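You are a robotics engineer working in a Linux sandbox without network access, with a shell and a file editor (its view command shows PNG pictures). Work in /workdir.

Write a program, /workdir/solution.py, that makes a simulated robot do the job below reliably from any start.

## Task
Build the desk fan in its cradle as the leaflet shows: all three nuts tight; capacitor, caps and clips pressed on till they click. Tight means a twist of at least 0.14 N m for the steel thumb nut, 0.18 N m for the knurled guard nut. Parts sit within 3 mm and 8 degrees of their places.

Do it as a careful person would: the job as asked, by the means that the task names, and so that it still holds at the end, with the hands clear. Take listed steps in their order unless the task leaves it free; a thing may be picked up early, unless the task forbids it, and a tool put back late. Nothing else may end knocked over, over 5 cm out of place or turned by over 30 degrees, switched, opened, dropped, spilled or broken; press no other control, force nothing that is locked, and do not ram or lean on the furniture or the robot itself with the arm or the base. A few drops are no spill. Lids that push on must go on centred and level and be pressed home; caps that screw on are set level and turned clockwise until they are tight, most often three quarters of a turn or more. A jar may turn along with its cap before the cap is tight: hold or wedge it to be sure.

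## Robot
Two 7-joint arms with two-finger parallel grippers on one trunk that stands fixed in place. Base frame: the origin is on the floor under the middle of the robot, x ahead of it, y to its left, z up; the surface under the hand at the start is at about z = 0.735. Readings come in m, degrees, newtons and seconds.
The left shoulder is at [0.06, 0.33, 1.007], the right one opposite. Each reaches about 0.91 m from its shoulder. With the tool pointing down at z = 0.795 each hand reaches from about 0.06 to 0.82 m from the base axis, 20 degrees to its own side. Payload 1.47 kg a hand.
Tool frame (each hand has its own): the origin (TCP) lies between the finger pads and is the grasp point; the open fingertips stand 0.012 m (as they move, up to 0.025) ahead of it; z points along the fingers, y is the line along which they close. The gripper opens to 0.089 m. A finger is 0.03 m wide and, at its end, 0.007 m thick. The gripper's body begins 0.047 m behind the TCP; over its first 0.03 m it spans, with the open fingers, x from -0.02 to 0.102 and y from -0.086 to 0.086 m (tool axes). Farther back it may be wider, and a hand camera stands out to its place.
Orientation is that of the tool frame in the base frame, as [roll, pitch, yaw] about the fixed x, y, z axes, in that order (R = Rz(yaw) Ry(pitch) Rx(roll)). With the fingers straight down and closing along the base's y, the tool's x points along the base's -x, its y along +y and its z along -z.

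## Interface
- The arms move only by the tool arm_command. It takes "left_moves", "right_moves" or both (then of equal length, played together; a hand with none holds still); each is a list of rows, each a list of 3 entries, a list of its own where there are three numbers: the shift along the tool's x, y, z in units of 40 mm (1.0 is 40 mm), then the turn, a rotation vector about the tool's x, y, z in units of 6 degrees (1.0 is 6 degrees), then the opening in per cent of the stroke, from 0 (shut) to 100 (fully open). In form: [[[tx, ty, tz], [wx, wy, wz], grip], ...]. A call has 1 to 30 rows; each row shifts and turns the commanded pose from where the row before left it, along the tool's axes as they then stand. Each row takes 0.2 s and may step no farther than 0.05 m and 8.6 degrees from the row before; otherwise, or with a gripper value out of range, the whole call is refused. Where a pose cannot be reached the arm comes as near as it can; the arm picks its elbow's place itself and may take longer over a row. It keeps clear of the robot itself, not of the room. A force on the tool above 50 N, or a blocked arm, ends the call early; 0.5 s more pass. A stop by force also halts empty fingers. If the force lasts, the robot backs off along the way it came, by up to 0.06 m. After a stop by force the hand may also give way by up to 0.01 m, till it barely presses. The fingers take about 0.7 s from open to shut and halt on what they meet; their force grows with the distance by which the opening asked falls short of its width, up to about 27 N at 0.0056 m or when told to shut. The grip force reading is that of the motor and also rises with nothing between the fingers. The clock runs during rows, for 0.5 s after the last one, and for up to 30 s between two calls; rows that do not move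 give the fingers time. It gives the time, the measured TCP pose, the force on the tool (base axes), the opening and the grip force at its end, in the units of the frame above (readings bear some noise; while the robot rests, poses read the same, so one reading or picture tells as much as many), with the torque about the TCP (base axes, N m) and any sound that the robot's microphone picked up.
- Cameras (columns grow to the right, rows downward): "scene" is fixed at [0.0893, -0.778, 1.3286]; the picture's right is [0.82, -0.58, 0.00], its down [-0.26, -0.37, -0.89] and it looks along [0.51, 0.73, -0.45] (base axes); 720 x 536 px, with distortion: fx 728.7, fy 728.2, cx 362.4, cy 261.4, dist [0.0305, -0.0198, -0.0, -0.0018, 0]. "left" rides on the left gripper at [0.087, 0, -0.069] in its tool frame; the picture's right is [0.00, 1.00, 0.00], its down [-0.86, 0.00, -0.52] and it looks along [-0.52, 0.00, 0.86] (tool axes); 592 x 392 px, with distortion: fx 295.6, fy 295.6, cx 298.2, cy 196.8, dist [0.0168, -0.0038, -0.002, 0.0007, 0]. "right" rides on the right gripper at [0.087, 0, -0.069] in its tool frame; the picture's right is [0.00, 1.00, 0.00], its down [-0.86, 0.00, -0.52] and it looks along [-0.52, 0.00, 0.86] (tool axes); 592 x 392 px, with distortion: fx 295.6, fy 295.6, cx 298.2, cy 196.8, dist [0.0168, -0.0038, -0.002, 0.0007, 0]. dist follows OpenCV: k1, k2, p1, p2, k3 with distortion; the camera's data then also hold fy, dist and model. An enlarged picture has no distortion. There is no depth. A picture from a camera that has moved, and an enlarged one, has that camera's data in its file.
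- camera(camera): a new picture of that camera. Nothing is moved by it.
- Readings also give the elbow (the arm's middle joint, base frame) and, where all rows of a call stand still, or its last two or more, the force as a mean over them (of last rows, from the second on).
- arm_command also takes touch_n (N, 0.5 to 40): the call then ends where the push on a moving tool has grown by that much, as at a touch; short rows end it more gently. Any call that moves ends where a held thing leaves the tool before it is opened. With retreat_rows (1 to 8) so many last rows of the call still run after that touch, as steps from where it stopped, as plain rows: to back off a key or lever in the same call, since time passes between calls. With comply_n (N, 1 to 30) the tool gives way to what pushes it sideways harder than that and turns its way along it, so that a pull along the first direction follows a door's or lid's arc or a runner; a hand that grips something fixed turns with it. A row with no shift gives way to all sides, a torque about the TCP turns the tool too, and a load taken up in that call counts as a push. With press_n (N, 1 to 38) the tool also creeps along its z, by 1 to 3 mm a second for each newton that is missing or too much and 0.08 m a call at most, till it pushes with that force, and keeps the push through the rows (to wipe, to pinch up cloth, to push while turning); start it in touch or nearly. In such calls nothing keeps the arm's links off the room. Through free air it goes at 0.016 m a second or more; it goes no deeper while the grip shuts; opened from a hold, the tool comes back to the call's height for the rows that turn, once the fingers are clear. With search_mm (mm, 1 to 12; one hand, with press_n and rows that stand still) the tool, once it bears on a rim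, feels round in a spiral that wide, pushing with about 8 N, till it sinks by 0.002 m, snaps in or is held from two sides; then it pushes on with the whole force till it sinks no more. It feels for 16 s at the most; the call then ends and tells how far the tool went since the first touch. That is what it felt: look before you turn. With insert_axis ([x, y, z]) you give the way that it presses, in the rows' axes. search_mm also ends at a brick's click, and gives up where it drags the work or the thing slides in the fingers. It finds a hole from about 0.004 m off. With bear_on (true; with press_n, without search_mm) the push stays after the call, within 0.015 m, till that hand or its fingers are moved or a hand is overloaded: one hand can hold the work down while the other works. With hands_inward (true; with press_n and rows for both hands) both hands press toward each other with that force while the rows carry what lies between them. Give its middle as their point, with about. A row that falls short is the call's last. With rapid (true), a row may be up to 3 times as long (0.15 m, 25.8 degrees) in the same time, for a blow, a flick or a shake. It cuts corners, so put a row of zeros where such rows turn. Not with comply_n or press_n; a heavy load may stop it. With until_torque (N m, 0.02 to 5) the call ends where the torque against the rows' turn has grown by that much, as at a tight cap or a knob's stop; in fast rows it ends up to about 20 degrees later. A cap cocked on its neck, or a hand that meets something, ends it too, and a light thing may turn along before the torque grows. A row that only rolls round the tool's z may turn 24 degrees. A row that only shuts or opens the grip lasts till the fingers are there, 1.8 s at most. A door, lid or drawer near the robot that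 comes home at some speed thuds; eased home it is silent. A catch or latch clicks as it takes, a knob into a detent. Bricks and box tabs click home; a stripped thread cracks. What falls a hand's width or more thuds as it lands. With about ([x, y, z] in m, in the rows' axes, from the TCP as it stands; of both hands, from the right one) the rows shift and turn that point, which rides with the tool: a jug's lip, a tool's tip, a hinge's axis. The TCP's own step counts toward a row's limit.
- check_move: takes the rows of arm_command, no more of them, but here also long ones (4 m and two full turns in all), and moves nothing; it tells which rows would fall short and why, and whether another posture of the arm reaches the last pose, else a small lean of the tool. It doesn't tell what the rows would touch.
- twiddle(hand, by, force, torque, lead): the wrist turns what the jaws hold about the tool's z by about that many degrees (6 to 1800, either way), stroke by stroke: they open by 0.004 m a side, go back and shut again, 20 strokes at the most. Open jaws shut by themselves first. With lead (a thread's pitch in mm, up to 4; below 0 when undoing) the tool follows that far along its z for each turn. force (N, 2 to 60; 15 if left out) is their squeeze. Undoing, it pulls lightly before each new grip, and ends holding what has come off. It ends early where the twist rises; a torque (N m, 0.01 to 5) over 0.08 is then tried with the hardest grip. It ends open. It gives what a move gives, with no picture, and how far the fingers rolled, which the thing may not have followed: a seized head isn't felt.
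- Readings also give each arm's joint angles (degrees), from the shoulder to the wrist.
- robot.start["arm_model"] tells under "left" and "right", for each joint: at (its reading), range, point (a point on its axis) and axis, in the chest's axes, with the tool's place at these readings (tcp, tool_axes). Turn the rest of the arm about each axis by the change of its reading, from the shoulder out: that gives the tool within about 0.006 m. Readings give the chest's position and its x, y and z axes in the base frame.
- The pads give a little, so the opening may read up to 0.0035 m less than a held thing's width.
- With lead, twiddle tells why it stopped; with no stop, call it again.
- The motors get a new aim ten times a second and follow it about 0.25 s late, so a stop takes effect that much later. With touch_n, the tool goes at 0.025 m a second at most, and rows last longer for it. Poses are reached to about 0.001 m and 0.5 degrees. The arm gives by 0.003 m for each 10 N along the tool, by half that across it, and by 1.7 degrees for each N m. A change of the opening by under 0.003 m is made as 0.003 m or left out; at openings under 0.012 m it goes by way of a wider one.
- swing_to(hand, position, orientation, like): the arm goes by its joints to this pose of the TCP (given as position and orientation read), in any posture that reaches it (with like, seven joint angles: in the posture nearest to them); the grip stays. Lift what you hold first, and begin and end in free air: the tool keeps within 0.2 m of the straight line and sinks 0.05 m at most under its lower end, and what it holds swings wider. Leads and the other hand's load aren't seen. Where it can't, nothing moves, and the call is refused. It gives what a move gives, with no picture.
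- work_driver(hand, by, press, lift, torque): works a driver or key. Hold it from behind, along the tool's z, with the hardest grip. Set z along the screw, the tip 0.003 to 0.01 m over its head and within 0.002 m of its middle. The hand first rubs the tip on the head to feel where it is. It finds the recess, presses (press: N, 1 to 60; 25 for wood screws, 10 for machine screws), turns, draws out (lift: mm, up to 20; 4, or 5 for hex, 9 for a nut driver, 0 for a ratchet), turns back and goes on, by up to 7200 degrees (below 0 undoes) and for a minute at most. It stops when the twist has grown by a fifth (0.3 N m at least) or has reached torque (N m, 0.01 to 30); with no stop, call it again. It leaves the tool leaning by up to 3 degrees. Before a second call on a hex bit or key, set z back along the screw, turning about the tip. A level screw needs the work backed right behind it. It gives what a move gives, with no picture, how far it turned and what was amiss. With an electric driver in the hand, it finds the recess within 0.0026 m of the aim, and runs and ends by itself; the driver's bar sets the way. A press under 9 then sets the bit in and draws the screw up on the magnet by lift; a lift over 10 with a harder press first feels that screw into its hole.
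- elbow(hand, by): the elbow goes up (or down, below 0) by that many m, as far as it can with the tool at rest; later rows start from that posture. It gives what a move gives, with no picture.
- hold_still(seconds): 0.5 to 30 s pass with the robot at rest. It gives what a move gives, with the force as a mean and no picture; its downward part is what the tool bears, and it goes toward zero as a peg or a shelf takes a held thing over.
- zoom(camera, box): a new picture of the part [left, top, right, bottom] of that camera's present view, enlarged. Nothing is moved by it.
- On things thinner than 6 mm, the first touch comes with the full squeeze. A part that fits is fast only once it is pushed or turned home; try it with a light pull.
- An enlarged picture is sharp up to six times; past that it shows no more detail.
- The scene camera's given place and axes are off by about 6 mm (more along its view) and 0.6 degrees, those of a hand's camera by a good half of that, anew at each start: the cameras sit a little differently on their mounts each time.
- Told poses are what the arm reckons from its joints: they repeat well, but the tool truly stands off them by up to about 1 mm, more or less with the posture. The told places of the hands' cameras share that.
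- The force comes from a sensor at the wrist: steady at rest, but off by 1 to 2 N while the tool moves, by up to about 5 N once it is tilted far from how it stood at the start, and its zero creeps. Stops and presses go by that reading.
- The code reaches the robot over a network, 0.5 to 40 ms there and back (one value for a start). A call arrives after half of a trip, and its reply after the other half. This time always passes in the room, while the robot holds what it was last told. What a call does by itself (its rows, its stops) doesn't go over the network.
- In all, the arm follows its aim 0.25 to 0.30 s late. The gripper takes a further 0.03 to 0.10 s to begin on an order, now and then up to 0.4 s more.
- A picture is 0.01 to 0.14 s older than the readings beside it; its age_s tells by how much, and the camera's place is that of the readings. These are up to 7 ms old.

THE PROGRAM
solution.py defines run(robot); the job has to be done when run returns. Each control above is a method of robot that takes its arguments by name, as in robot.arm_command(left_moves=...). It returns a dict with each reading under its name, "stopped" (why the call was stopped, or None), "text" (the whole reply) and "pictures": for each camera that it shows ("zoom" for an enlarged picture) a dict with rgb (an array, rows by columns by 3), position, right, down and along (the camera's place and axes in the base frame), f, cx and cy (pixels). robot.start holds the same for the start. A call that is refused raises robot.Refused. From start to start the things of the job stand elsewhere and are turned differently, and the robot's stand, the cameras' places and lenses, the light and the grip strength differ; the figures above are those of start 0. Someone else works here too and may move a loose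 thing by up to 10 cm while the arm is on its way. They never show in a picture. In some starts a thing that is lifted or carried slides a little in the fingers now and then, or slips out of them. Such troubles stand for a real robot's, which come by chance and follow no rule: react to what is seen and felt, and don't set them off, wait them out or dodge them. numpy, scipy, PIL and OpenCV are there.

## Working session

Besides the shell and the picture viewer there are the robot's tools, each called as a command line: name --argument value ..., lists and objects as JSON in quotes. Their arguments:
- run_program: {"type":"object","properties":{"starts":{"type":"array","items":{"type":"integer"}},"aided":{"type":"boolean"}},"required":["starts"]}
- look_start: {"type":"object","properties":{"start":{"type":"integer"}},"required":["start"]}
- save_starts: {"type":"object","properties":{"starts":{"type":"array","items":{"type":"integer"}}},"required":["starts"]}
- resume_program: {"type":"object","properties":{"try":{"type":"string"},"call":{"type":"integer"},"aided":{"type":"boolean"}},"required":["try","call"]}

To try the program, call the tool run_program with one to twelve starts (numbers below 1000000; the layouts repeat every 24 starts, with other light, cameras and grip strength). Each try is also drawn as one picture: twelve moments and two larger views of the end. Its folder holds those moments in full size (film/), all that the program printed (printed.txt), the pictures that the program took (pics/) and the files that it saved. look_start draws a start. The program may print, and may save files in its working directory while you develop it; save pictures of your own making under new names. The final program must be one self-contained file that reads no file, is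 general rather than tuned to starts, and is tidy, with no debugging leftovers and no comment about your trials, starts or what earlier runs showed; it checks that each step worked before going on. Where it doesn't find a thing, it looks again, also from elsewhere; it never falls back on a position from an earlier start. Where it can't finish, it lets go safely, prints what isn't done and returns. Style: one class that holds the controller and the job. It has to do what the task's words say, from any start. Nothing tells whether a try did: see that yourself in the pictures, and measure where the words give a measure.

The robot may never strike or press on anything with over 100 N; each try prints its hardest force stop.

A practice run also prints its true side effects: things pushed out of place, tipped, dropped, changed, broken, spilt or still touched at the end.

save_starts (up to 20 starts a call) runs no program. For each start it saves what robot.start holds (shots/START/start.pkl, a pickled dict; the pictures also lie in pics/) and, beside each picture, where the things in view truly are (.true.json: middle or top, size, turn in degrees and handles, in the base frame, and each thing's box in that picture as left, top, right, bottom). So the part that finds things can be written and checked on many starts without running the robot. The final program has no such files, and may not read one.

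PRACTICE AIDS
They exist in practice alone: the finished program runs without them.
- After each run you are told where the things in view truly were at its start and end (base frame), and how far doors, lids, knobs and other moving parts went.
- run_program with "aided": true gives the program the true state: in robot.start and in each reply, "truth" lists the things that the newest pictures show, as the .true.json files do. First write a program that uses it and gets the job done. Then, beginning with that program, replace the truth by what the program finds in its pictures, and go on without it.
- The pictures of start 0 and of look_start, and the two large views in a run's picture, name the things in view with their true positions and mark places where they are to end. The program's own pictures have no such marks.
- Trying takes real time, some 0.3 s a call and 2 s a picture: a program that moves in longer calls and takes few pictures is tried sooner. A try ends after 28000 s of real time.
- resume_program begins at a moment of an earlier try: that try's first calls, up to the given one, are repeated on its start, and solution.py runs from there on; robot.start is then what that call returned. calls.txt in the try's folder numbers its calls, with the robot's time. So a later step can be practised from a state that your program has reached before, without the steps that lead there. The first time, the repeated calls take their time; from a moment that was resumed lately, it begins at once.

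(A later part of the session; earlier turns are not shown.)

```bash
cd /workdir; cat src/f_control.py src/g_look.py
```

```text
HANDS = ("left", "right")
HOVER, ASLANT, CLEARANCE, SEATED = 0.055, 0.08, 0.014, 0.0033
SIDE = dict(left=1, right=-1)
VIEWS = (  # two rounds of places from above which the whole bench is seen
    [(0.36, 0.24), (0.56, 0.3), (0.74, 0.27), (0.52, 0), (0.36, -0.24), (0.56, -0.3), (0.74, -0.27), (0.72, -0.02)],
    [(0.3, 0), (0.45, 0.36), (0.68, 0.38), (0.66, 0.12), (0.45, -0.1), (0.45, -0.38), (0.68, -0.38), (0.73, -0.14)])


class FanBuilder:
    """The controller of both arms, what it knows of the bench, and the job."""

    def __init__(self, robot):
        self.robot = robot
        self.setbacks = (RuntimeError, ValueError, robot.Refused)
        self.models = robot.start["arm_model"]
        self.chest = frame(robot.start["chest position"], np.transpose(robot.start["chest axes"]))
        self.shoulder = {hand: apply(self.chest, self.models[hand]["point"][0]) for hand in HANDS}
        self.lens = {hand: robot.start["pictures"][hand] for hand in HANDS}
        self.mount = {hand: np.eye(4) for hand in HANDS}
        self.camera = dict.fromkeys(HANDS, CAMERA)
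        self.offset = {hand: np.zeros(3) for hand in HANDS}
        self.bias = {hand: np.zeros(3) for hand in HANDS}
        self.reading, self.tool, self.clicked = None, {}, False
        self.note(robot.start)
        self.aim = dict(self.tool)
        self.opening = dict.fromkeys(HANDS, STROKE)
        self.cradle, self.twist, self.things, self.barred = None, 0.0, [], []
        self.load = dict.fromkeys(HANDS)
        self.tried = {hand: [] for hand in HANDS}
        self.working, self.errand, self.secured, self.way_out = None, None, None, None

    # ------------------------------------------------------------ moving

    def note(self, reading):
        self.reading = reading
        self.clicked |= any(sound in str(reading.get("heard")) for sound in ("snap", "click"))
        for hand in HANDS:
            axes = Rotation.from_euler("xyz", reading[hand + "_orientation"], degrees=True).as_matrix()
            self.tool[hand] = frame(reading[hand + "_position"] + self.bias[hand] + self.offset[hand], axes)

    def width(self, hand):
        return self.reading[hand + "_width"]

    def elbow_droop(self, hand):
        return abs(self.reading[hand + "_joint angles"][2])

    def posture(self, hand, tool):
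        if stretch(self.shoulder[hand], tool) > ARM_LENGTH:
            return None
        return solve_arm(self.models[hand], inverse(self.chest) @ tool)

    def reaches(self, hand, tool):
        return self.posture(hand, tool) is not None

    def play(self, hand, rows, **options):
        """Moves through rows, each a tool pose or an opening; returns why it stopped early, or None."""
        while rows:
            start, end, opening, steps = self.aim[hand], self.aim[hand], self.opening[hand], []
            for row in rows[:30]:
                before = end
                end, opening = (row, opening) if np.ndim(row) else (end, row)
                step = inverse(before) @ end
                steps.append([(step[:3, 3] / 0.04).tolist(), (rotation_vector(step) / 6).tolist(),
                              float(np.clip(100 * opening / STROKE, 0, 100))])
            self.note(self.robot.arm_command(**{hand + "_moves": steps}, **options))
            rows, here, stopped = rows[30:], self.tool[hand], self.reading["stopped"]
            self.opening[hand] = opening
            if "search_mm" in options:
                self.aim[hand] = frame(here[:3, 3], end[:3, :3])
            elif "press_n" in options:
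                self.aim[hand] = shifted(end, (here - end)[2, 3] * UP)
            else:
                self.aim[hand] = nearest_between(start, end, here) if stopped else end
            if np.linalg.norm(difference(self.aim[hand], here)) > 7:
                self.aim[hand] = here
            self.mind_load(hand)
            if stopped:
                return stopped
        return None

    def mind_load(self, hand):
        load = self.load[hand]
        if load:
            load.pose = self.tool[hand] @ load.held
            if self.width(hand) < load.width / 2 or "left the tool" in str(self.reading["stopped"]):
                self.load[hand] = None
                raise RuntimeError(f"the {load.kind.name} has slipped out of the fingers")

    def line(self, hand, start, goal, step=0.04, angle=7.0):
        """Poses along a straight line on which the last joint stays within its range."""
        shoulder = self.shoulder[hand]
        (swing0, azimuth0), (swing1, _) = attitude(start), attitude(goal)
        spin = (wrist_turn(shoulder, goal) - wrist_turn(shoulder, start)
                + wrap(bearing(wrist_line(shoulder, goal)) - bearing(wrist_line(shoulder, start))))
        if abs(wrap(spin)) < 12:
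            spin = wrap(spin)
        way = goal[:3, 3] - start[:3, 3]
        count = int(max(np.linalg.norm(way) / step, (abs(spin) + np.linalg.norm(swing1 - swing0)) / angle)) + 1
        return [frame(start[:3, 3] + t * way, turn(swing0 + t * (swing1 - swing0)) @ tool_axes(azimuth0 + t * spin))
                for t in np.arange(1, count + 1) / count]

    def move(self, hand, goal, step=0.04, rest=0, **options):
        return self.play(hand, self.line(hand, self.aim[hand], goal, step) + [goal] * rest, **options)

    def swing(self, hand, goal):
        """Goes by the joints into the elbow-up posture for a pose; tells whether it could."""
        angles = self.posture(hand, goal)
        if angles is None:
            return False
        try:
            self.note(self.robot.swing_to(
                hand=hand, position=(goal[:3, 3] - self.bias[hand] - self.offset[hand]).tolist(), like=angles.tolist(),
                orientation=Rotation.from_matrix(goal[:3, :3]).as_euler("xyz", degrees=True).tolist()))
        except self.robot.Refused:
            return False
        arrived = self.off(hand, goal) < 5 * MM and not self.reading["stopped"]
        self.aim[hand] = goal if arrived else self.tool[hand]
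        return arrived

    def cloud(self, scene):
        return np.vstack([np.zeros((1, 3))] + [apply(thing.pose, thing.kind.shape.skin) for thing in scene])

    def obstacles(self, scene, but):
        return np.vstack([self.cloud(without(scene, but)), apply(self.cradle.pose, KEEP_OUT)])

    def body(self, hand):
        """Points on a hand and its load, in the tool frame."""
        load = self.load[hand]
        if load is None:
            return hand_skin(round(self.opening[hand], 3))
        return np.vstack([hand_skin(round(load.width, 3)), apply(load.held, load.kind.shape.skin[::3])])

    def lifts(self, hand, poses):
        """How much each pose has to be raised to keep the hand and its load well above everything."""
        def cells(points):
            return tuple(np.clip((points[:, :2] + (0, 0.75)) // 0.005, 0, 299).astype(int).T)

        body, cloud = self.body(hand), self.obstacles(self.things, self.load[hand])
        heights = np.full((300, 300), TABLE, np.float32)
        np.maximum.at(heights, cells(cloud), cloud[:, 2])
        heights = cv2.dilate(heights, np.ones((7, 7))) + 0.02
        return np.array([max(0, (heights[cells(points)] - points[:, 2]).max())
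                         for points in (apply(pose, body) for pose in poses)])

    def travel(self, hand, goal):
        """Goes up and across to a pose, clear of all that is known, and feels its way down to it."""
        start = self.aim[hand]
        poses = [start] + self.line(hand, start, goal, step=0.02)
        heights = np.array([pose[2, 3] for pose in poses]) + self.lifts(hand, poses)
        heights = maximum_filter1d(heights, 3)
        heights = np.minimum(np.maximum.accumulate(heights), np.maximum.accumulate(heights[::-1])[::-1])
        path = [start]
        for pose, height in zip(poses, heights):
            pose = self.within_reach(hand, shifted(pose, (height - pose[2, 3]) * UP), ARM_LENGTH + 2 * MM)
            path += self.line(hand, path[-1], pose, step=0.03, angle=8)
        if heights[-1] < goal[2, 3] + 5 * MM:
            stopped = self.play(hand, path[1:] + self.line(hand, path[-1], goal))
        else:
            stopped = self.play(hand, path[1:]) or self.move(hand, goal, step=0.015, touch_n=10)
        if not stopped and (self.off(hand, goal) > 4 * MM or self.elbow_droop(hand) > 72):
            self.raise_elbow(hand)
            stopped = self.move(hand, goal, step=0.015, touch_n=10)
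        if stopped or self.off(hand, goal) > 6 * MM:
            raise RuntimeError(f"the {hand} hand did not get where it was sent")

    def off(self, hand, goal):
        return np.linalg.norm((self.tool[hand] - goal)[:3, 3])

    def rise(self, hand, by, step=0.015):
        return self.move(hand, shifted(self.aim[hand], by * UP), step=step, rest=1)

    def raise_elbow(self, hand):
        """Gives an arm its elbow-up posture back, well above everything."""
        high = shifted(self.aim[hand], (self.lifts(hand, [self.aim[hand]])[0] + 0.04) * UP)
        high = self.within_reach(hand, high, ARM_LENGTH - 0.01)
        if self.reaches(hand, high):
            self.move(hand, high)
            self.swing(hand, high)
            self.mind_load(hand)

    def within_reach(self, hand, tool, length):
        """The pose, drawn towards the shoulder till the arm is no longer than `length`."""
        inward = -heading(bearing(wrist_line(self.shoulder[hand], tool)))
        return shifted(tool, max(stretch(self.shoulder[hand], tool) - length, 0) * inward)

    def take_turn(self, hand):
        """Parks the other hand, and makes this one ready."""
        if self.working != hand:
            self.withdraw()
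        self.working = hand
        if self.elbow_droop(hand) > 15:
            self.raise_elbow(hand)

    def withdraw(self):
        if self.working:
            self.park(self.working)

    def park(self, hand):
        home = frame([0.40, 0.52 * SIDE[hand], 1.06], tool_axes(0))
        if self.cradle:
            self.opening[hand] = STROKE
            self.travel(hand, home)
        self.swing(hand, home)
        self.working = None

    # ------------------------------------------------------------ looking

    def picture(self, hand, box):
        shot = self.robot.zoom(camera=hand, box=[int(side) for side in box])["pictures"]["zoom"]
        told = shifted(camera_pose(shot), self.offset[hand])
        self.tool[hand] = told @ inverse(self.camera[hand])
        picture = develop(shot, hand, self.tool[hand], self.width(hand), white_balance(self.lens[hand]))
        picture.told = told
        picture.pose = picture.told @ self.mount[hand]
        return picture

    def look(self, hand, point, radius):
        """An enlarged picture of all that lies within a radius of a point."""
        lens = self.lens[hand]
        local = apply(inverse(self.tool[hand] @ self.camera[hand] @ self.mount[hand]), point)
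        size = np.array(lens["rgb"].shape[1::-1])
        half = np.minimum(max(1.15 * lens["f"] * radius / local[2], 33) * np.array([1.25, 1]), size / 2)
        middle = np.clip(local[:2] / local[2] * lens["f"] + (lens["cx"], lens["cy"]), half, size - half)
        return self.picture(hand, np.round(np.r_[middle - half, middle + half]))

    def look_at(self, hand, kind, pose):
        return self.look(hand, apply(pose, kind.shape.middle), max(kind.shape.radius + 0.01, 0.03))

    def survey(self, places):
        """Pictures from high above places on the bench."""
        pictures, axes = [], tool_axes(0, -20)
        for hand in HANDS:
            for x, y in places:
                goal = frame((x, y, TABLE + 0.4) - axes @ CAMERA[:3, 3], axes)
                if (y >= 0) != (hand == "left") or not self.reaches(hand, goal):
                    continue
                if self.cradle:
                    self.go_looking(hand, goal)
                else:
                    self.swing(hand, goal)
                pictures += [self.picture(hand, (left, 0, left + 300, 250)) for left in (30, 262)]
            if not self.cradle:
                self.park(hand)
        return pictures

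    def circle_round(self, middle, radius):
        """Pictures, from several sides, of all that lies within a radius of a point."""
        def viewpoints(hand):
            outward = bearing(middle - self.shoulder[hand])
            for azimuth in (-150, -75, 0, 75, 150):
                tools = (facing(middle, outward + azimuth, *view) for view in product((8, -10, -31), (0.25, 0.32)))
                yield from islice((tool for tool in tools if self.can_hover(hand, tool)), 1)

        tours = {hand: list(viewpoints(hand)) for hand in HANDS if SIDE[hand] * middle[1] > -0.08}
        hand = max(tours, key=lambda hand: (len(tours[hand]), hand == self.working))
        tools = tours[hand][::1 if wrist_turn(self.shoulder[hand], self.aim[hand]) < 0 else -1]
        return [self.look(self.go_looking(hand, tool), middle, radius) for tool in tools]

    def can_hover(self, hand, tool):
        return self.reaches(hand, tool) and not self.lifts(hand, [tool])[0]

    def go_looking(self, hand, tool):
        self.take_turn(hand)
        self.opening[hand] = STROKE
        self.travel(hand, tool)
        return hand

    def on_bench(self, points):
        if not self.cradle:
            return 0.35 < points[0] < 0.85 and abs(points[1]) < 0.3
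        x, y, _ = apply(inverse(self.cradle.pose), points).T / MM
        taken = np.any([(x0 < x) & (x < x1) & (y0 < y) & (y < y1) for x0, x1, y0, y1, _, _ in NEIGHBOURS], axis=0)
        return (x > -520) & (x < 390) & (y > np.where(abs(x) < 210, -213, -300)) & (y < 390) & ~taken

    def find(self, pictures, kind):
        """The things of a kind that rest on the bench apart from the known ones, the likeliest first."""
        tree, sightings = cKDTree(self.cloud(self.things)), []

        def free(picture, point):
            sight = point + np.outer(np.linspace(-0.1, 0.4, 70), picture.pose[:3, 3] - point)
            return self.on_bench(point) and tree.query(sight, distance_upper_bound=5 * MM)[0].min() > 5 * MM

        for picture, rest in product(pictures, kind.rests):
            for pose in search(picture, kind, resting(kind, rest), lambda point: free(picture, point)):
                pose, score, seen = likeness(picture, kind, pose, self.things)
                if score * seen > 0.25 and free(picture, apply(pose, kind.spot).mean(0)):
                    sightings.append(loose(kind, pose, score * seen))
        sightings = sorted(sightings, key=lambda thing: -thing.score)[:14]
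        for thing in sightings:
            thing.score = agreement(pictures, thing, self.things)
        return distinct(sightings)

    def likely_places(self, pictures, kind, most, near):
        """Where on the bench, or on anything on it, the pictures hint at a part; `near` is a point and a radius."""
        tree, reach = cKDTree(self.cloud(self.things)), min(kind.shape.radius, 0.04)
        pace = max(3 * MM, reach / 5)
        ground = apply(self.cradle.pose, list(product(np.arange(-0.52, 0.39, pace), np.arange(-0.3, 0.39, pace), [0])))
        ground = ground[self.on_bench(ground) & (np.linalg.norm((ground - near[0])[:, :2], axis=1) < near[1])]
        beside = cKDTree(tree.data[:, :2]).query(ground[:, :2], distance_upper_bound=reach)[0] < reach
        points = np.vstack([ground[beside | (z < reach)] + z * UP for z in np.arange(5 * MM, 0.19, pace)])
        gaps = tree.query(points, distance_upper_bound=reach + pace)[0]
        points = points[(gaps > 4 * MM) & (np.minimum(gaps, points[:, 2] - TABLE) < reach + pace)]
        votes, places = colour_votes(pictures, kind, points, self.things), []
        while len(places) < most and votes.max(initial=0) > 0.08:
            places.append(points[votes.argmax()])
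            votes[np.linalg.norm(points - places[-1], axis=1) < 1.2 * reach] = 0
        return places

    def hunt(self, pictures, kind, places):
        """Fits a part, fallen any way up, near each of the places and on its peg; the likeliest come first."""
        spot, pace = kind.spot.mean(0), max(2.5 * MM, kind.shape.radius / 11)
        reach = kind.shape.radius if broad(kind) else min(kind.shape.radius, 0.03)
        grid = pace * np.array(list(product(range(-int(reach / pace), int(reach / pace) + 1), repeat=3)))
        grid, trials = grid[np.linalg.norm(grid, axis=1) <= reach], []
        for place in places:
            over_board = box_distance(BOARD[None], apply(inverse(self.cradle.pose), [place]) * (1, 1, 0))[0] == 0
            rests = [spun(yaw) @ resting(kind, rest, TABLE + BOARD[5] * over_board)
                     for rest in tumbles(kind) for yaw in range(0, 360 if 90 in rest else kind.period or 1, 15)]
            rests = [shifted(rest, (place - apply(rest, spot)) * (1, 1, 0)) for rest in rests]
            trials.append((rests, grid[grid[:, 2] == 0], [4, 4, 0.5, 0, 0, 15], 0.04))
            leans = [frame(place - axes @ spot, axes) for axes in attitudes(kind)]
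            trials.append((leans, grid, [4, 4, 4, 20, 20, 20], 0))
        step = self.steps_left()[0]
        if step.kind is kind:
            ends = [np.eye(4), upended(kind)][:1 + (UPSIDE_DOWN in tumbles(kind))]
            seeds = [self.seat(step) @ spun(yaw) @ end
                     for end in ends for yaw in range(0, kind.period or 1, 6)]
            heights = np.arange(0, step.entry - step.seat[2, 3] + 3 * MM, 2 * MM)
            trials.append((seeds, np.outer(heights, UP), [1, 1, 3, 4, 4, 4], 0.04))
        found = []
        for seeds, offsets, freedom, bonus in trials:
            others = self.others(Record(pose=seeds[0]))
            views = [picture for picture in pictures if in_view(picture, apply(seeds[0], [spot]))[0]]
            for seed in best_seeds(views, kind, seeds, offsets, 0.6 * pace)[:4 * bool(views)]:
                pose, support = fit(views, kind.shape, seed, freedom, 1.1 * pace / MM, others)
                sunk = (pose - self.seat(step))[2, 3] < -4 * MM
                room = self.room(kind, pose, others) if freedom[0] > 1 else float(not sunk)
                found.append(loose(kind, pose, room * merit(views, kind, pose, support, others) + bonus))
        return distinct(thing for thing in found if self.on_bench(centre(thing)) and not self.known(thing))

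    def room(self, kind, pose, others):
        """One where a part would be clear of the bench and of the other things, less where it would be in them."""
        skin = apply(pose, kind.shape.skin)
        sunk = [inside(other.kind.shape, apply(inverse(other.pose), skin)) for other in others]
        return 1 - 3 * np.any(sunk + [skin[:, 2] < TABLE - 2 * MM], axis=0).mean()

    def known(self, thing):
        """Whether a sighting is just one of the known things over again."""
        radius = thing.kind.shape.radius
        return any(np.linalg.norm(centre(other) - centre(thing)) < 0.6 * min(other.kind.shape.radius, radius)
                   for other in self.things if other.kind is thing.kind or not other.seated)

    def sightings(self, kind, pictures, lost):
        """Close looks at where a part might be: first by the pictures at hand, then by new ones of all the bench."""
        tried, radius = [np.zeros(3)], kind.shape.radius
        for views in (None, *VIEWS)[not pictures:]:
            pictures = self.survey(views) if views else pictures
            near = (centre(lost), 0.15) if lost and not views else (centre(self.cradle), 1.0)
            places = self.likely_places(pictures, kind, 6 if radius < 0.03 else 2, near)
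            for guess in distinct(self.find(pictures, kind) + self.hunt(pictures, kind, places))[:3]:
                if guess.score > 0.2 and np.linalg.norm(tried - centre(guess), axis=1).min() > 0.008:
                    tried.append(centre(guess))
                    close = self.circle_round(centre(guess), max(radius + 0.012, 0.03))
                    places = [apply(guess.pose, kind.spot).mean(0)]
                    places += self.likely_places(close, kind, 1, (centre(guess), radius + 0.02))
                    for thing in self.hunt(close, kind, places)[:1]:
                        self.read_label(close, thing)
                        yield thing

    def retrieve(self, kind, pictures, lost=None):
        """Looks for a part that has fallen or been moved, till it is sure of it or has looked everywhere."""
        best = Record(score=0.3)
        for thing in self.sightings(kind, pictures, lost):
            best = max(best, thing, key=lambda thing: thing.score)
            if best.score > 0.42:
                break
        if best.score > 0.3:
            self.things.append(best)

    def reconcile(self, hand, read, pictured):
        """Makes the tool poses that are read and pictured agree, by a shift in the base frame and one in the tool's."""
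        rows = [np.c_[np.eye(3), one[:3, :3], (other - one)[:3, 3]] for one, other in zip(read, pictured)]
        rows = np.vstack(rows + [0.1 * np.eye(3, 7, 3)])
        self.bias[hand], inner = np.linalg.lstsq(rows[:, :6], rows[:, 6], rcond=None)[0].reshape(2, 3)
        self.aim[hand], self.camera[hand] = shifted(self.aim[hand], self.bias[hand]), shifted(CAMERA, inner)

    def calibrate(self, hand):
        """Looks at the cradle from all round, to learn how the camera sits and where this arm has the cradle."""
        middle, read, pictures = apply(self.cradle.pose, (0, 0, 0.035)), [], []
        outward = bearing(middle - self.shoulder[hand])
        for azimuth, tilt in ((-140, -15), (-80, 8), (-40, -31), (0, 8), (40, -31), (80, 8), (140, -15)):
            tool = facing(middle, outward + azimuth, tilt, 0.25)
            if self.can_hover(hand, tool):
                self.play(self.go_looking(hand, tool), [STROKE])
                read.append(self.tool[hand])
                pictures.append(self.look(hand, middle, 0.08))
        self.reconcile(hand, read, [picture.tool for picture in pictures])
        pose = shifted(self.cradle.pose, (TABLE - self.cradle.pose[2, 3]) * UP)
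        for reach in (9, 3):
            pose, support = fit(pictures, CRADLE.shape, pose, [9, 9, 0, 0, 0, 2], reach,
                                mount_freedom=[4, 4, 4, 0.4, 0.4, 0.4])
        if support < 0.3:
            raise RuntimeError(f"the {hand} camera could not be calibrated on the cradle")
        self.mount[hand] = inverse(pictures[0].told) @ pictures[0].pose
        return pose

    def get_bearings(self):
        """Finds the cradle, makes both arms agree on its place, and finds the parts."""
        for hand in HANDS:
            self.park(hand)
        pictures = self.survey(VIEWS[0])
        found = self.find(pictures, CRADLE) or self.find(self.survey(VIEWS[1]), CRADLE)
        if not found:
            raise RuntimeError("the cradle was not found")
        self.cradle = found[0]
        self.cradle.seated, self.things = True, [self.cradle]
        seen = {hand: self.calibrate(hand) for hand in HANDS}
        self.cradle.pose = shifted(seen["left"], (seen["right"] - seen["left"])[:3, 3] / 2)
        for hand in HANDS:
            self.offset[hand] = (self.cradle.pose - seen[hand])[:3, 3]
            self.aim[hand] = shifted(self.aim[hand], self.offset[hand])
        self.note(self.reading)
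        for picture in pictures:
            picture.pose = shifted(picture.told, self.offset[picture.hand]) @ self.mount[picture.hand]
        self.take_stock(pictures)

    def take_stock(self, pictures):
        """Finds all of the parts."""
        for kind in LOOSE:
            self.things += self.find(pictures, kind)[:kind.count]
        for thing in self.things:
            if thing.kind is CAPACITOR:
                self.read_label(self.circle_round(centre(thing), 0.03), thing)
        for kind in (kind for kind in LOOSE if kind is not STAND):
            for _ in range(kind.count - sum(thing.kind is kind for thing in self.things)):
                self.retrieve(kind, pictures)

    def measure_twist(self):
        """Measures how far the rear guard has turned within the play of its key."""
        guard = self.seated(REAR_GUARD)
        pictures = self.circle_round(centre(guard), 0.115)
        poses = [guard.pose @ spun(yaw) for yaw in (0, -3, 3, -6, 6, -9, 9)]
        yaw = bearing(best_fit(pictures, REAR_GUARD.shape, poses, [1, 1, 2, 0, 0, 3], 3, self.others(guard))[0][:3, 0])
        guard.pose = upright(guard.pose[:3, 3], yaw)
        self.twist = wrap(yaw - bearing(self.cradle.pose[:3, 0]), 180)

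    def missing(self, pictures, thing):
        """Whether a loose thing is gone from its place in the pictures that should show it."""
        others, shape = self.others(thing), thing.kind.shape
        share, least = (0.25, 0.25) if broad(thing.kind) else (0.8, 0.38)
        points = apply(thing.pose, shape.points)
        views = [picture for picture in pictures if in_view(picture, points, others).mean() > share]
        supports = [fit([view], shape, thing.pose, [2, 2, 0.5, 0, 0, 2], 2.5, others)[1] for view in views]
        return len(views) > 1 and max(supports) < least * thing.kind.clarity

    def read_label(self, pictures, thing):
        """Tells the capacitor's top from its bottom by the lettering."""
        if thing.kind is CAPACITOR:
            poses = thing.pose, thing.pose @ upended(CAPACITOR)
            thing.pose = max(poses, key=lambda pose: lettering(pictures, pose, self.others(thing)))
```

```bash
cd /workdir; cat src/h_plan.py; cat src/a_head.py
```

```text
    # ------------------------------------------------------------ planning

    def strain(self, hand, tools, rise):
        """What each tool pose, and the one `rise` above it, asks of an arm; infinite where out of reach."""
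        shoulder = self.shoulder[hand]
        length = np.maximum(stretch(shoulder, tools), stretch(shoulder, shifted(tools, rise * UP)))
        twist = np.abs(wrap(bearing(tools[:, :3, 1]) + 90 - bearing(wrist_line(shoulder, tools))))
        across = np.maximum(-SIDE[hand] * tools[:, 1, 3], 0)
        fine = ((length < ARM_LENGTH) & (twist < 163) & (across < 0.22)
                & (np.abs(tools[:, 2, 1]) < 0.2) & (tools[:, 2, 2] < -0.45))
        return np.where(fine, np.maximum(length - 0.6, 0) * 30 + (twist / 160) ** 2 + 5 * across, np.inf)

    def repeats(self, hand, tools):
        """How often a hand has already tried to grip about like each of the tool poses, in this step."""
        return sum((np.linalg.norm((tools - tried)[:, :3, 3], axis=1) < 0.015)
                   & (np.linalg.norm((tools - tried)[:, :3, :3], axis=(1, 2)) < 0.6) for tried in self.tried[hand])

    def crowding(self, tool, width, opening, cloud, back=HOVER * UP):
        """What it costs to come down to `back` off a pose and go on to it; infinite where the hand would touch."""
        boxes = np.vstack([hand_boxes(width)[:2], hand_boxes(opening)])
        middles, halves = apply(tool, (boxes[:, :3] + boxes[:, 3:]) / 2), (boxes[:, 3:] - boxes[:, :3]) / 2
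        low, high = (middles + sign * halves @ np.abs(tool[:3, :3].T) for sign in (-1, 1))
        if low[:4, 2].min() < TABLE + MM or low[4:, 2].min() < TABLE + 4 * MM:
            return np.inf
        if len(cloud) > 2000 and self.crowding(tool, width, opening, cloud[::17], back) == np.inf:
            return np.inf
        low, high, gaps = low.min(0) - 0.007, high.max(0) + 0.007, np.full(len(boxes), 0.01)
        cloud = cloud[np.all((cloud > low + np.minimum(back, 0)) & (cloud < high + np.maximum(back, 0)), axis=1)]
        rises = np.arange(0, cloud[:, 2].max(initial=0) - low[2] - back[2], 0.012)
        for shift in [*np.linspace(0 * back, back, 5, endpoint=False), *back + np.outer(rises, UP)]:
            cloud = cloud[cloud[:, 2] > low[2] + shift[2]]
            gaps = np.minimum(gaps, box_distance(boxes, apply(inverse(tool), cloud - shift)))
            if gaps[:4].min() < 0.6 * MM or gaps[4:].min() < 2 * MM:
                return np.inf
        return (max(5 * MM - gaps[:4].min(), 0) + max(7 * MM - gaps[4:].min(), 0)) / (2 * MM)

    def plan(self, thing, start, goal, scene, rise=None):
        """The cheapest way to take a thing from one pose to another among the things of a scene, or None.

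        With `rise` the goal is its final place, which it has to enter from that much higher. Without it the hand
        may also slip in aslant, along its fingers, under what overhangs the thing.
        """
        kind, cloud, best = thing.kind, self.obstacles(scene, thing), Record(cost=np.inf)
        clouds = [cloud[np.linalg.norm(cloud - pose[:3, 3], axis=1) < 0.3] for pose in (start, goal)]
        matching = np.subtract.outer(kind.yaws, kind.yaws) % (kind.period or 1) == 0
        limit, covered = np.inf, overhung(kind, start, clouds[0])
        approaches = [False] * (not covered) + [True] * (rise is None)
        for way in pinches(kind, rise is not None, slant(start) > 45):
            if way.cost > min(best.cost, limit):
                break
            tools = start @ way.grips, goal @ way.grips
            corners = tools[1][:, 2, 3] + tools[1][:, 2, 2] * tip_reach(way.width) - PAD * np.abs(tools[1][:, 2, 0])
            fall = np.maximum(TABLE + 1.5 * MM - corners, 0)
            tools[1][:, 2, 3] += fall
            falling = np.where(fall < 0.011, fall / MM, np.inf)
            strains = {hand: (self.strain(hand, tools[0], HOVER) + 4 * self.repeats(hand, tools[0]),
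                              self.strain(hand, tools[1], rise or 0.03) + falling) for hand in HANDS}
            for aslant, gap in product(approaches, (5 * MM, 2.5 * MM)):
                opening = way.width + 2 * gap
                backs = -ASLANT * tools[0][:, :3, 2] if aslant else np.tile(HOVER * UP, (len(way.grips), 1))

                @cache
                def crowd(side, index):
                    back = backs[index] if side == 0 or goal is start else HOVER * UP
                    cost = self.crowding(tools[side][index], way.width, opening, clouds[side], back)
                    if cost == np.inf or side == 1:
                        return cost
                    caught = aslant and overhung(kind, shifted(start, back * (1, 1, 0)), clouds[0])
                    return np.inf if caught or fouls(kind, way.grips[index], way.width, opening) else cost

                for hand, (taking, placing) in strains.items():
                    costs = np.add.outer(taking, placing) + way.cost + 0.3 * (hand != self.working)
                    costs += 10 * aslant + (gap < 4 * MM)
                    pairs = np.argwhere(matching & (costs < best.cost))
                    for cost, a, b in sorted((costs[a, b], a, b) for a, b in pairs):
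                        cost += crowd(0, a) if cost < best.cost else 0
                        cost += crowd(1, b) if cost < best.cost else 0
                        if cost < best.cost and self.reaches(hand, tools[0][a]) and self.reaches(hand, tools[1][b]):
                            best = Record(cost=cost, hand=hand, way=way, grip=way.grips[a], opening=opening,
                                          back=backs[a], goal=tools[1][b] @ inverse(way.grips[a]))
                            limit = min(limit, max(way.cost + 2.5, cost - 6))
        return best if best.cost < np.inf else None

    def seat(self, step):
        """Where a step's part belongs; what goes on the rear guard's pins follows that guard's twist."""
        return self.cradle.pose @ spun(self.twist * (step.host is REAR_GUARD)) @ step.seat

    def plan_step(self, step, thing, start, scene):
        goal = shifted(self.seat(step), (step.release - step.seat[2, 3]) * UP)
        return self.plan(thing, start, goal, scene, step.entry - step.release + CLEARANCE)

    def free_spots(self, thing):
        """Places well within reach, and clear of the finished fan, where a thing can be set down; the best first."""
        fan = Record(kind=REAR_GUARD, pose=self.cradle.pose)
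        tree = cKDTree(np.vstack([self.obstacles(self.things + [fan], thing), *self.barred])[:, :2])
        spots = np.array(list(product(np.arange(0.37, 0.66, 0.02), np.arange(-0.34, 0.35, 0.02))))
        room = np.minimum(tree.query(spots)[0] - thing.kind.shape.radius, 0.06)
        aside = np.minimum(np.linalg.norm(spots - self.cradle.pose[:2, 3], axis=1), 0.24)
        worth = room + 0.15 * aside - 0.05 * np.linalg.norm(spots - (0.48, thing.pose[1, 3] / 2), axis=1)
        return [np.r_[spots[k], 0] for k in np.argsort(-worth)[:24:8] if room[k] > 0.005]

    def plan_relay(self, step, thing, now, then):
        """A way to set a thing down where it can later be taken to its seat, or else where it can be turned up.

        A fallen part with a wide base may be let go still leaning, as it then settles on that base.
        """
        kind, spots = thing.kind, self.free_spots(thing)
        if not self.plan(thing, thing.pose, thing.pose, now):
            return None
        stand = [(STANDING, yaw) for yaw in ((90, 0, 45, 135) if kind.period else (0,))]
        leaning = lean(UP, thing.pose[2, :3]) * 36 / max(slant(thing.pose), 36)
        lie = list(product([way_up for way_up in tumbles(kind) if 90 in way_up] or [leaning], range(0, 360, 45)))
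        stand = stand if kind is not ROTOR and slant(thing.pose) < 135 else []
        lie = lie if kind is ROTOR or slant(thing.pose) > 45 else []
        shift = [(UPSIDE_DOWN, 0)] * int(slant(thing.pose) > 135)
        for spot, (way_up, yaw) in [*product(spots, stand), *product(spots[:2], lie), *product(spots, shift)]:
            rest = upright(spot, yaw) @ resting(kind, way_up)
            rest = shifted(rest, (spot - apply(rest, kind.shape.middle)) * (1, 1, 0))
            if way_up is UPSIDE_DOWN:
                onward = np.linalg.norm((spot - centre(thing))[:2]) > 0.03
            elif way_up is STANDING or kind is ROTOR:
                onward = self.plan_step(step, thing, rest, then)
            else:
                onward = self.plan(thing, rest, upright(spot + TABLE * UP, yaw), now)
            plan = onward and self.plan(thing, thing.pose, rest, now)
            if plan:
                return plan
        return None

    def part_for(self, step, scene):
        """The loose part for a step; of two, the one that is on its peg or else lies on that side."""
        side = self.cradle.pose[:2, :2] @ step.seat[:2, 3]
        spare = [thing for thing in scene if thing.kind is step.kind and not thing.seated]
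        return max(spare, key=lambda thing: (self.depth(step, thing) < 1, thing.pose[:2, 3] @ side), default=None)

    def depth(self, step, thing):
        """How far a thing that is squarely on a step's peg has still to go down; infinite where it is not on it."""
        off = inverse(self.seat(step)) @ thing.pose
        turned_by = abs(wrap(bearing(off[:3, 0]), thing.kind.period or 1))
        square = np.linalg.norm(off[:2, 3]) < 2.5 * MM and slant(off) < 6 and turned_by < 6
        return off[2, 3] if square and off[2, 3] < step.entry - step.seat[2, 3] else np.inf

    def steps_left(self):
        return JOB[sum(thing.seated for thing in self.things if thing is not self.cradle):]

    def foresee(self):
        """Each step that is left, with its part and with the things as they will stand by then."""
        scene = self.things
        for step in self.steps_left():
            thing = self.part_for(step, scene)
            if thing:
                yield step, thing, scene
            scene = without(scene, thing) + [Record(kind=step.kind, pose=self.seat(step), seated=True)]
"""Builds the desk fan in its cradle with two arms and their hand cameras.

Every part is found by colour, measured by fitting the edges of a small solid model to
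enlarged pictures, measured again in the fingers, and set on its seat by feel.
Shapes are written in mm; everything else is in m, degrees and N.
"""
from functools import cache
from itertools import islice, product
from types import SimpleNamespace as Record

import cv2
import numpy as np
from scipy.ndimage import maximum_filter1d
from scipy.spatial import cKDTree
from scipy.spatial.transform import Rotation

MM = 0.001
TABLE = 0.735
UP = np.array([0.0, 0.0, 1.0])


# ---------------------------------------------------------------- frames

def frame(position=(0, 0, 0), axes=np.eye(3)):
    """A 4 x 4 pose."""
    pose = np.eye(4)
    pose[:3, :3], pose[:3, 3] = axes, position
    return pose


def turn(vector):
    """The matrix of a rotation vector in degrees."""
    return Rotation.from_rotvec(vector, degrees=True).as_matrix()


def rotation_vector(axes):
    return Rotation.from_matrix(axes[:3, :3]).as_rotvec(degrees=True)


def upright(position, yaw=0.0):
    return frame(position, turn(yaw * UP))


def spun(yaw):
    return upright((0, 0, 0), yaw)


def inverse(pose):
    return frame(-pose[:3, 3] @ pose[:3, :3], pose[:3, :3].T)


def apply(pose, points):
    return np.asarray(points, float) @ pose[:3, :3].T + pose[:3, 3]


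def shifted(pose, by):
    pose = pose.copy()
    pose[..., :3, 3] += by
    return pose


def turned(pose, vector, about):
    """The pose after a turn about a point, both given in the outer frame."""
    spin = turn(vector)
    return frame(about - spin @ about, spin) @ pose


def difference(start, end):
    """The shift (mm) and the turn (degrees) from one pose to another."""
    return np.r_[(end - start)[:3, 3] / MM, rotation_vector(end @ inverse(start))]


def nearest_between(start, end, pose):
    """The pose nearest to a given one on the straight way through two others."""
    way = difference(start, end)
    way *= way @ difference(start, pose) / max(way @ way, 1e-9)
    return frame(start[:3, 3] + way[:3] * MM, turn(way[3:]) @ start[:3, :3])


def wrap(angle, period=360.0):
    return (angle + period / 2) % period - period / 2


def bearing(vector):
    return np.degrees(np.arctan2(vector[..., 1], vector[..., 0]))


def heading(angle):
    return turn(angle * UP)[:, 0]


def lean(axis, towards=UP):
    """The shortest rotation vector that takes `towards` to `axis`."""
    normal = np.cross(towards, axis)
    size = np.linalg.norm(normal)
    if size < 1e-9:
        return np.zeros(3) if axis @ towards > 0 else np.array([180.0, 0, 0])
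    return normal / size * np.degrees(np.arctan2(size, axis @ towards))


def slant(pose):
    """The angle between a pose's z axis and the vertical."""
    return np.degrees(np.arccos(np.clip(pose[2, 2], -1, 1)))
```

```bash
cd /workdir; ls runs | tail -15; for r in runs/033_*79* runs/033_*81*; do echo $r; grep -n -B16 "did not click" $r/log.txt | cut -c1-220; done
```

```text
032_start69
032_start70
032_start71
032_start72
032_start73
033_start72
033_start74
033_start75
033_start76
033_start77
033_start79
033_start80
033_start81
034_start74
036_start72
runs/033_start79
793-    #750 arm_c r 1  t 1455.30 [ 483.6 -203.2  761.6] F [-0.1, 0.7, -0.2] T 0.00 az -15 j3 -21 w 37.40 28.20  
794-    #751 arm_c r 4  t 1456.70 [ 483.5 -203.   781.6] F [-0.1, 0.5, -0.6] T -0.01 az -15 j3 -22 w 37.40 27.90  
795-  fit144 weigh_up badge cap sup 0.64 col 0.50 d [-0.1 -0.6 -0.2] [-0.1 -0.3  0. ] at [-95.  157.9  21.3] slant 0.20
796-    #753 arm_c r 17  t 1460.70 [ 640.5 -106.   944.4] F [-0.1, 0.8, -0.9] T 0.00 az 16 j3 -16 w 37.40 28.30  
797-    #754 arm_c r 1 {'touch_n': 10} t 1461.50 [ 640.8 -106.   939.5] F [-0.1, 0.9, -0.4] T 0.00 az 16 j3 -16 w 37.40 27.50  
798-  fit145 weigh_up badge cap sup 0.55 col 0.38 d [-0.8 -0.  -2. ] [-0.  -0.7 -0. ] at [  1.1   0.6 180.9] slant 0.51
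799-  fit146 sight front guard sup 0.37 col 0.31 d [0.8 0.4 1.8] [-0.  -0.   0.1] at [  0.4  -0.8 127.1] slant 0.00
800-    #757 arm_c r 1  t 1462.50 [ 641.9 -105.7  934.1] F [-0.1, 0.5, -0.4] T -0.01 az 16 j3 -19 w 37.40 27.50  
801-    #758 arm_c r 4 {'touch_n': 5} t 1463.90 [ 641.8 -105.4  927.4] F [0.0, 0.7, -0.1] T 0.00 az 16 j3 -19 w 37.40 28.10  
802-    #759 arm_c r 5 {'touch_n': 6} t 1465.50 [ 641.8 -106.9  914.7] F [-2.1, -0.4, 4.0] T 0.01 az 16 j3 -18 w 37.40 27.70  
803-  insert 17s height 155.32
804-    #760 arm_c r 5 {'press_n': 10} t 1467.10 [ 641.9 -106.9  914.6] F [-5.4, -1.7, 10.8] T 0.03 az 16 j3 -18 w 37.40 27.90  
805-    #761 arm_c r 5 {'press_n': 15} t 1468.70 [ 642.  -106.9  914.5] F [-7.8, -2.5, 15.0] T 0.03 az 16 j3 -18 w 37.40 28.00  
806-    #762 arm_c r 5 {'press_n': 20} t 1470.20 [ 642.1 -106.9  914.4] F [-10.5, -3.4, 20.5] T 0.03 az 16 j3 -18 w 37.40 28.00  
807-    #763 arm_c r 5 {'press_n': 26} t 1471.80 [ 642.2 -106.9  914.4] F [-13.3, -4.5, 26.1] T 0.03 az 16 j3 -18 w 37.40 27.70  
808-    #764 arm_c r 5 {'press_n': 32} t 1473.40 [ 642.2 -106.9  914.3] F [-16.9, -5.6, 32.9] T 0.04 az 16 j3 -18 w 37.40 28.20  
809:PRINT Setback: the badge cap did not click.
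runs/033_start81
668-    #619 arm_c l 1  t 1163.60 [376.5  34.5 764.6] F [-0.5, -0.8, 0.5] T -0.02 az -45 j3 10 w 14.80 28.10  
669-    #620 arm_c l 4  t 1165.00 [376.   34.1 784. ] F [-0.1, -1.0, 0.5] T -0.02 az -45 j3 10 w 14.80 27.40  
670-  fit125 weigh_up guard clip sup 0.55 col 0.00 d [-0.1 -0.6 -0.1] [-0.  -0.5  0.1] at [ -3.2 219.5  19.8] slant 0.60
671-    #622 arm_c l 17  t 1169.10 [590.1 -60.1 930. ] F [-0.5, -1.1, 0.7] T -0.03 az -89 j3 14 w 14.80 28.20  
672-    #623 arm_c l 1 {'touch_n': 10} t 1170.10 [590.2 -59.8 919. ] F [-0.2, -0.6, 0.7] T -0.02 az -89 j3 14 w 14.80 28.00  
673-  fit126 weigh_up guard clip sup 0.51 col 0.00 d [ 0. -0. -0.] [-0.  -0.2  0. ] at [-95.2   0.1 155.1] slant 0.40
674-  fit127 sight rear guard sup 0.32 col 0.00 d [1.  0.6 0.2] [-0.  -0.  -0.2] at [ 0.6 -1.  96.2] slant 0.00
675-    #626 arm_c l 1  t 1171.10 [591.5 -59.3 916.5] F [-0.5, -1.2, 0.9] T -0.02 az -90 j3 14 w 14.80 28.00  
676-    #627 arm_c l 4 {'touch_n': 5} t 1172.50 [591.  -59.1 909.7] F [-0.3, -1.1, 0.7] T -0.03 az -90 j3 14 w 14.80 28.10  
677-    #628 arm_c l 5 {'touch_n': 6} t 1174.00 [590.5 -60.3 894.9] F [-1.5, -0.4, 4.4] T -0.01 az -90 j3 14 w 14.80 28.00  
678-  insert 14s height 130.44
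679-    #629 arm_c l 5 {'press_n': 10} t 1175.60 [590.6 -60.4 894.8] F [-4.3, 2.0, 10.5] T 0.01 az -90 j3 14 w 14.80 27.30  
680-    #630 arm_c l 5 {'press_n': 15} t 1177.20 [590.6 -60.5 894.6] F [-6.9, 3.9, 15.8] T 0.03 az -90 j3 14 w 14.80 28.10  
681-    #631 arm_c l 5 {'press_n': 20} t 1178.70 [590.6 -61.2 892.3] F [-5.9, 2.8, 17.9] T 0.03 az -90 j3 14 w 14.80 27.60  
682-    #632 arm_c l 5 {'press_n': 26} t 1180.30 [590.6 -62.2 888.8] F [-8.3, 4.1, 24.9] T 0.05 az -90 j3 14 w 14.80 28.60  
683-    #633 arm_c l 5 {'press_n': 32} t 1181.80 [590.7 -62.3 888.6] F [-11.8, 6.9, 32.8] T 0.09 az -90 j3 14 w 14.80 27.60  
684:PRINT Setback: the guard clip did not click.
```

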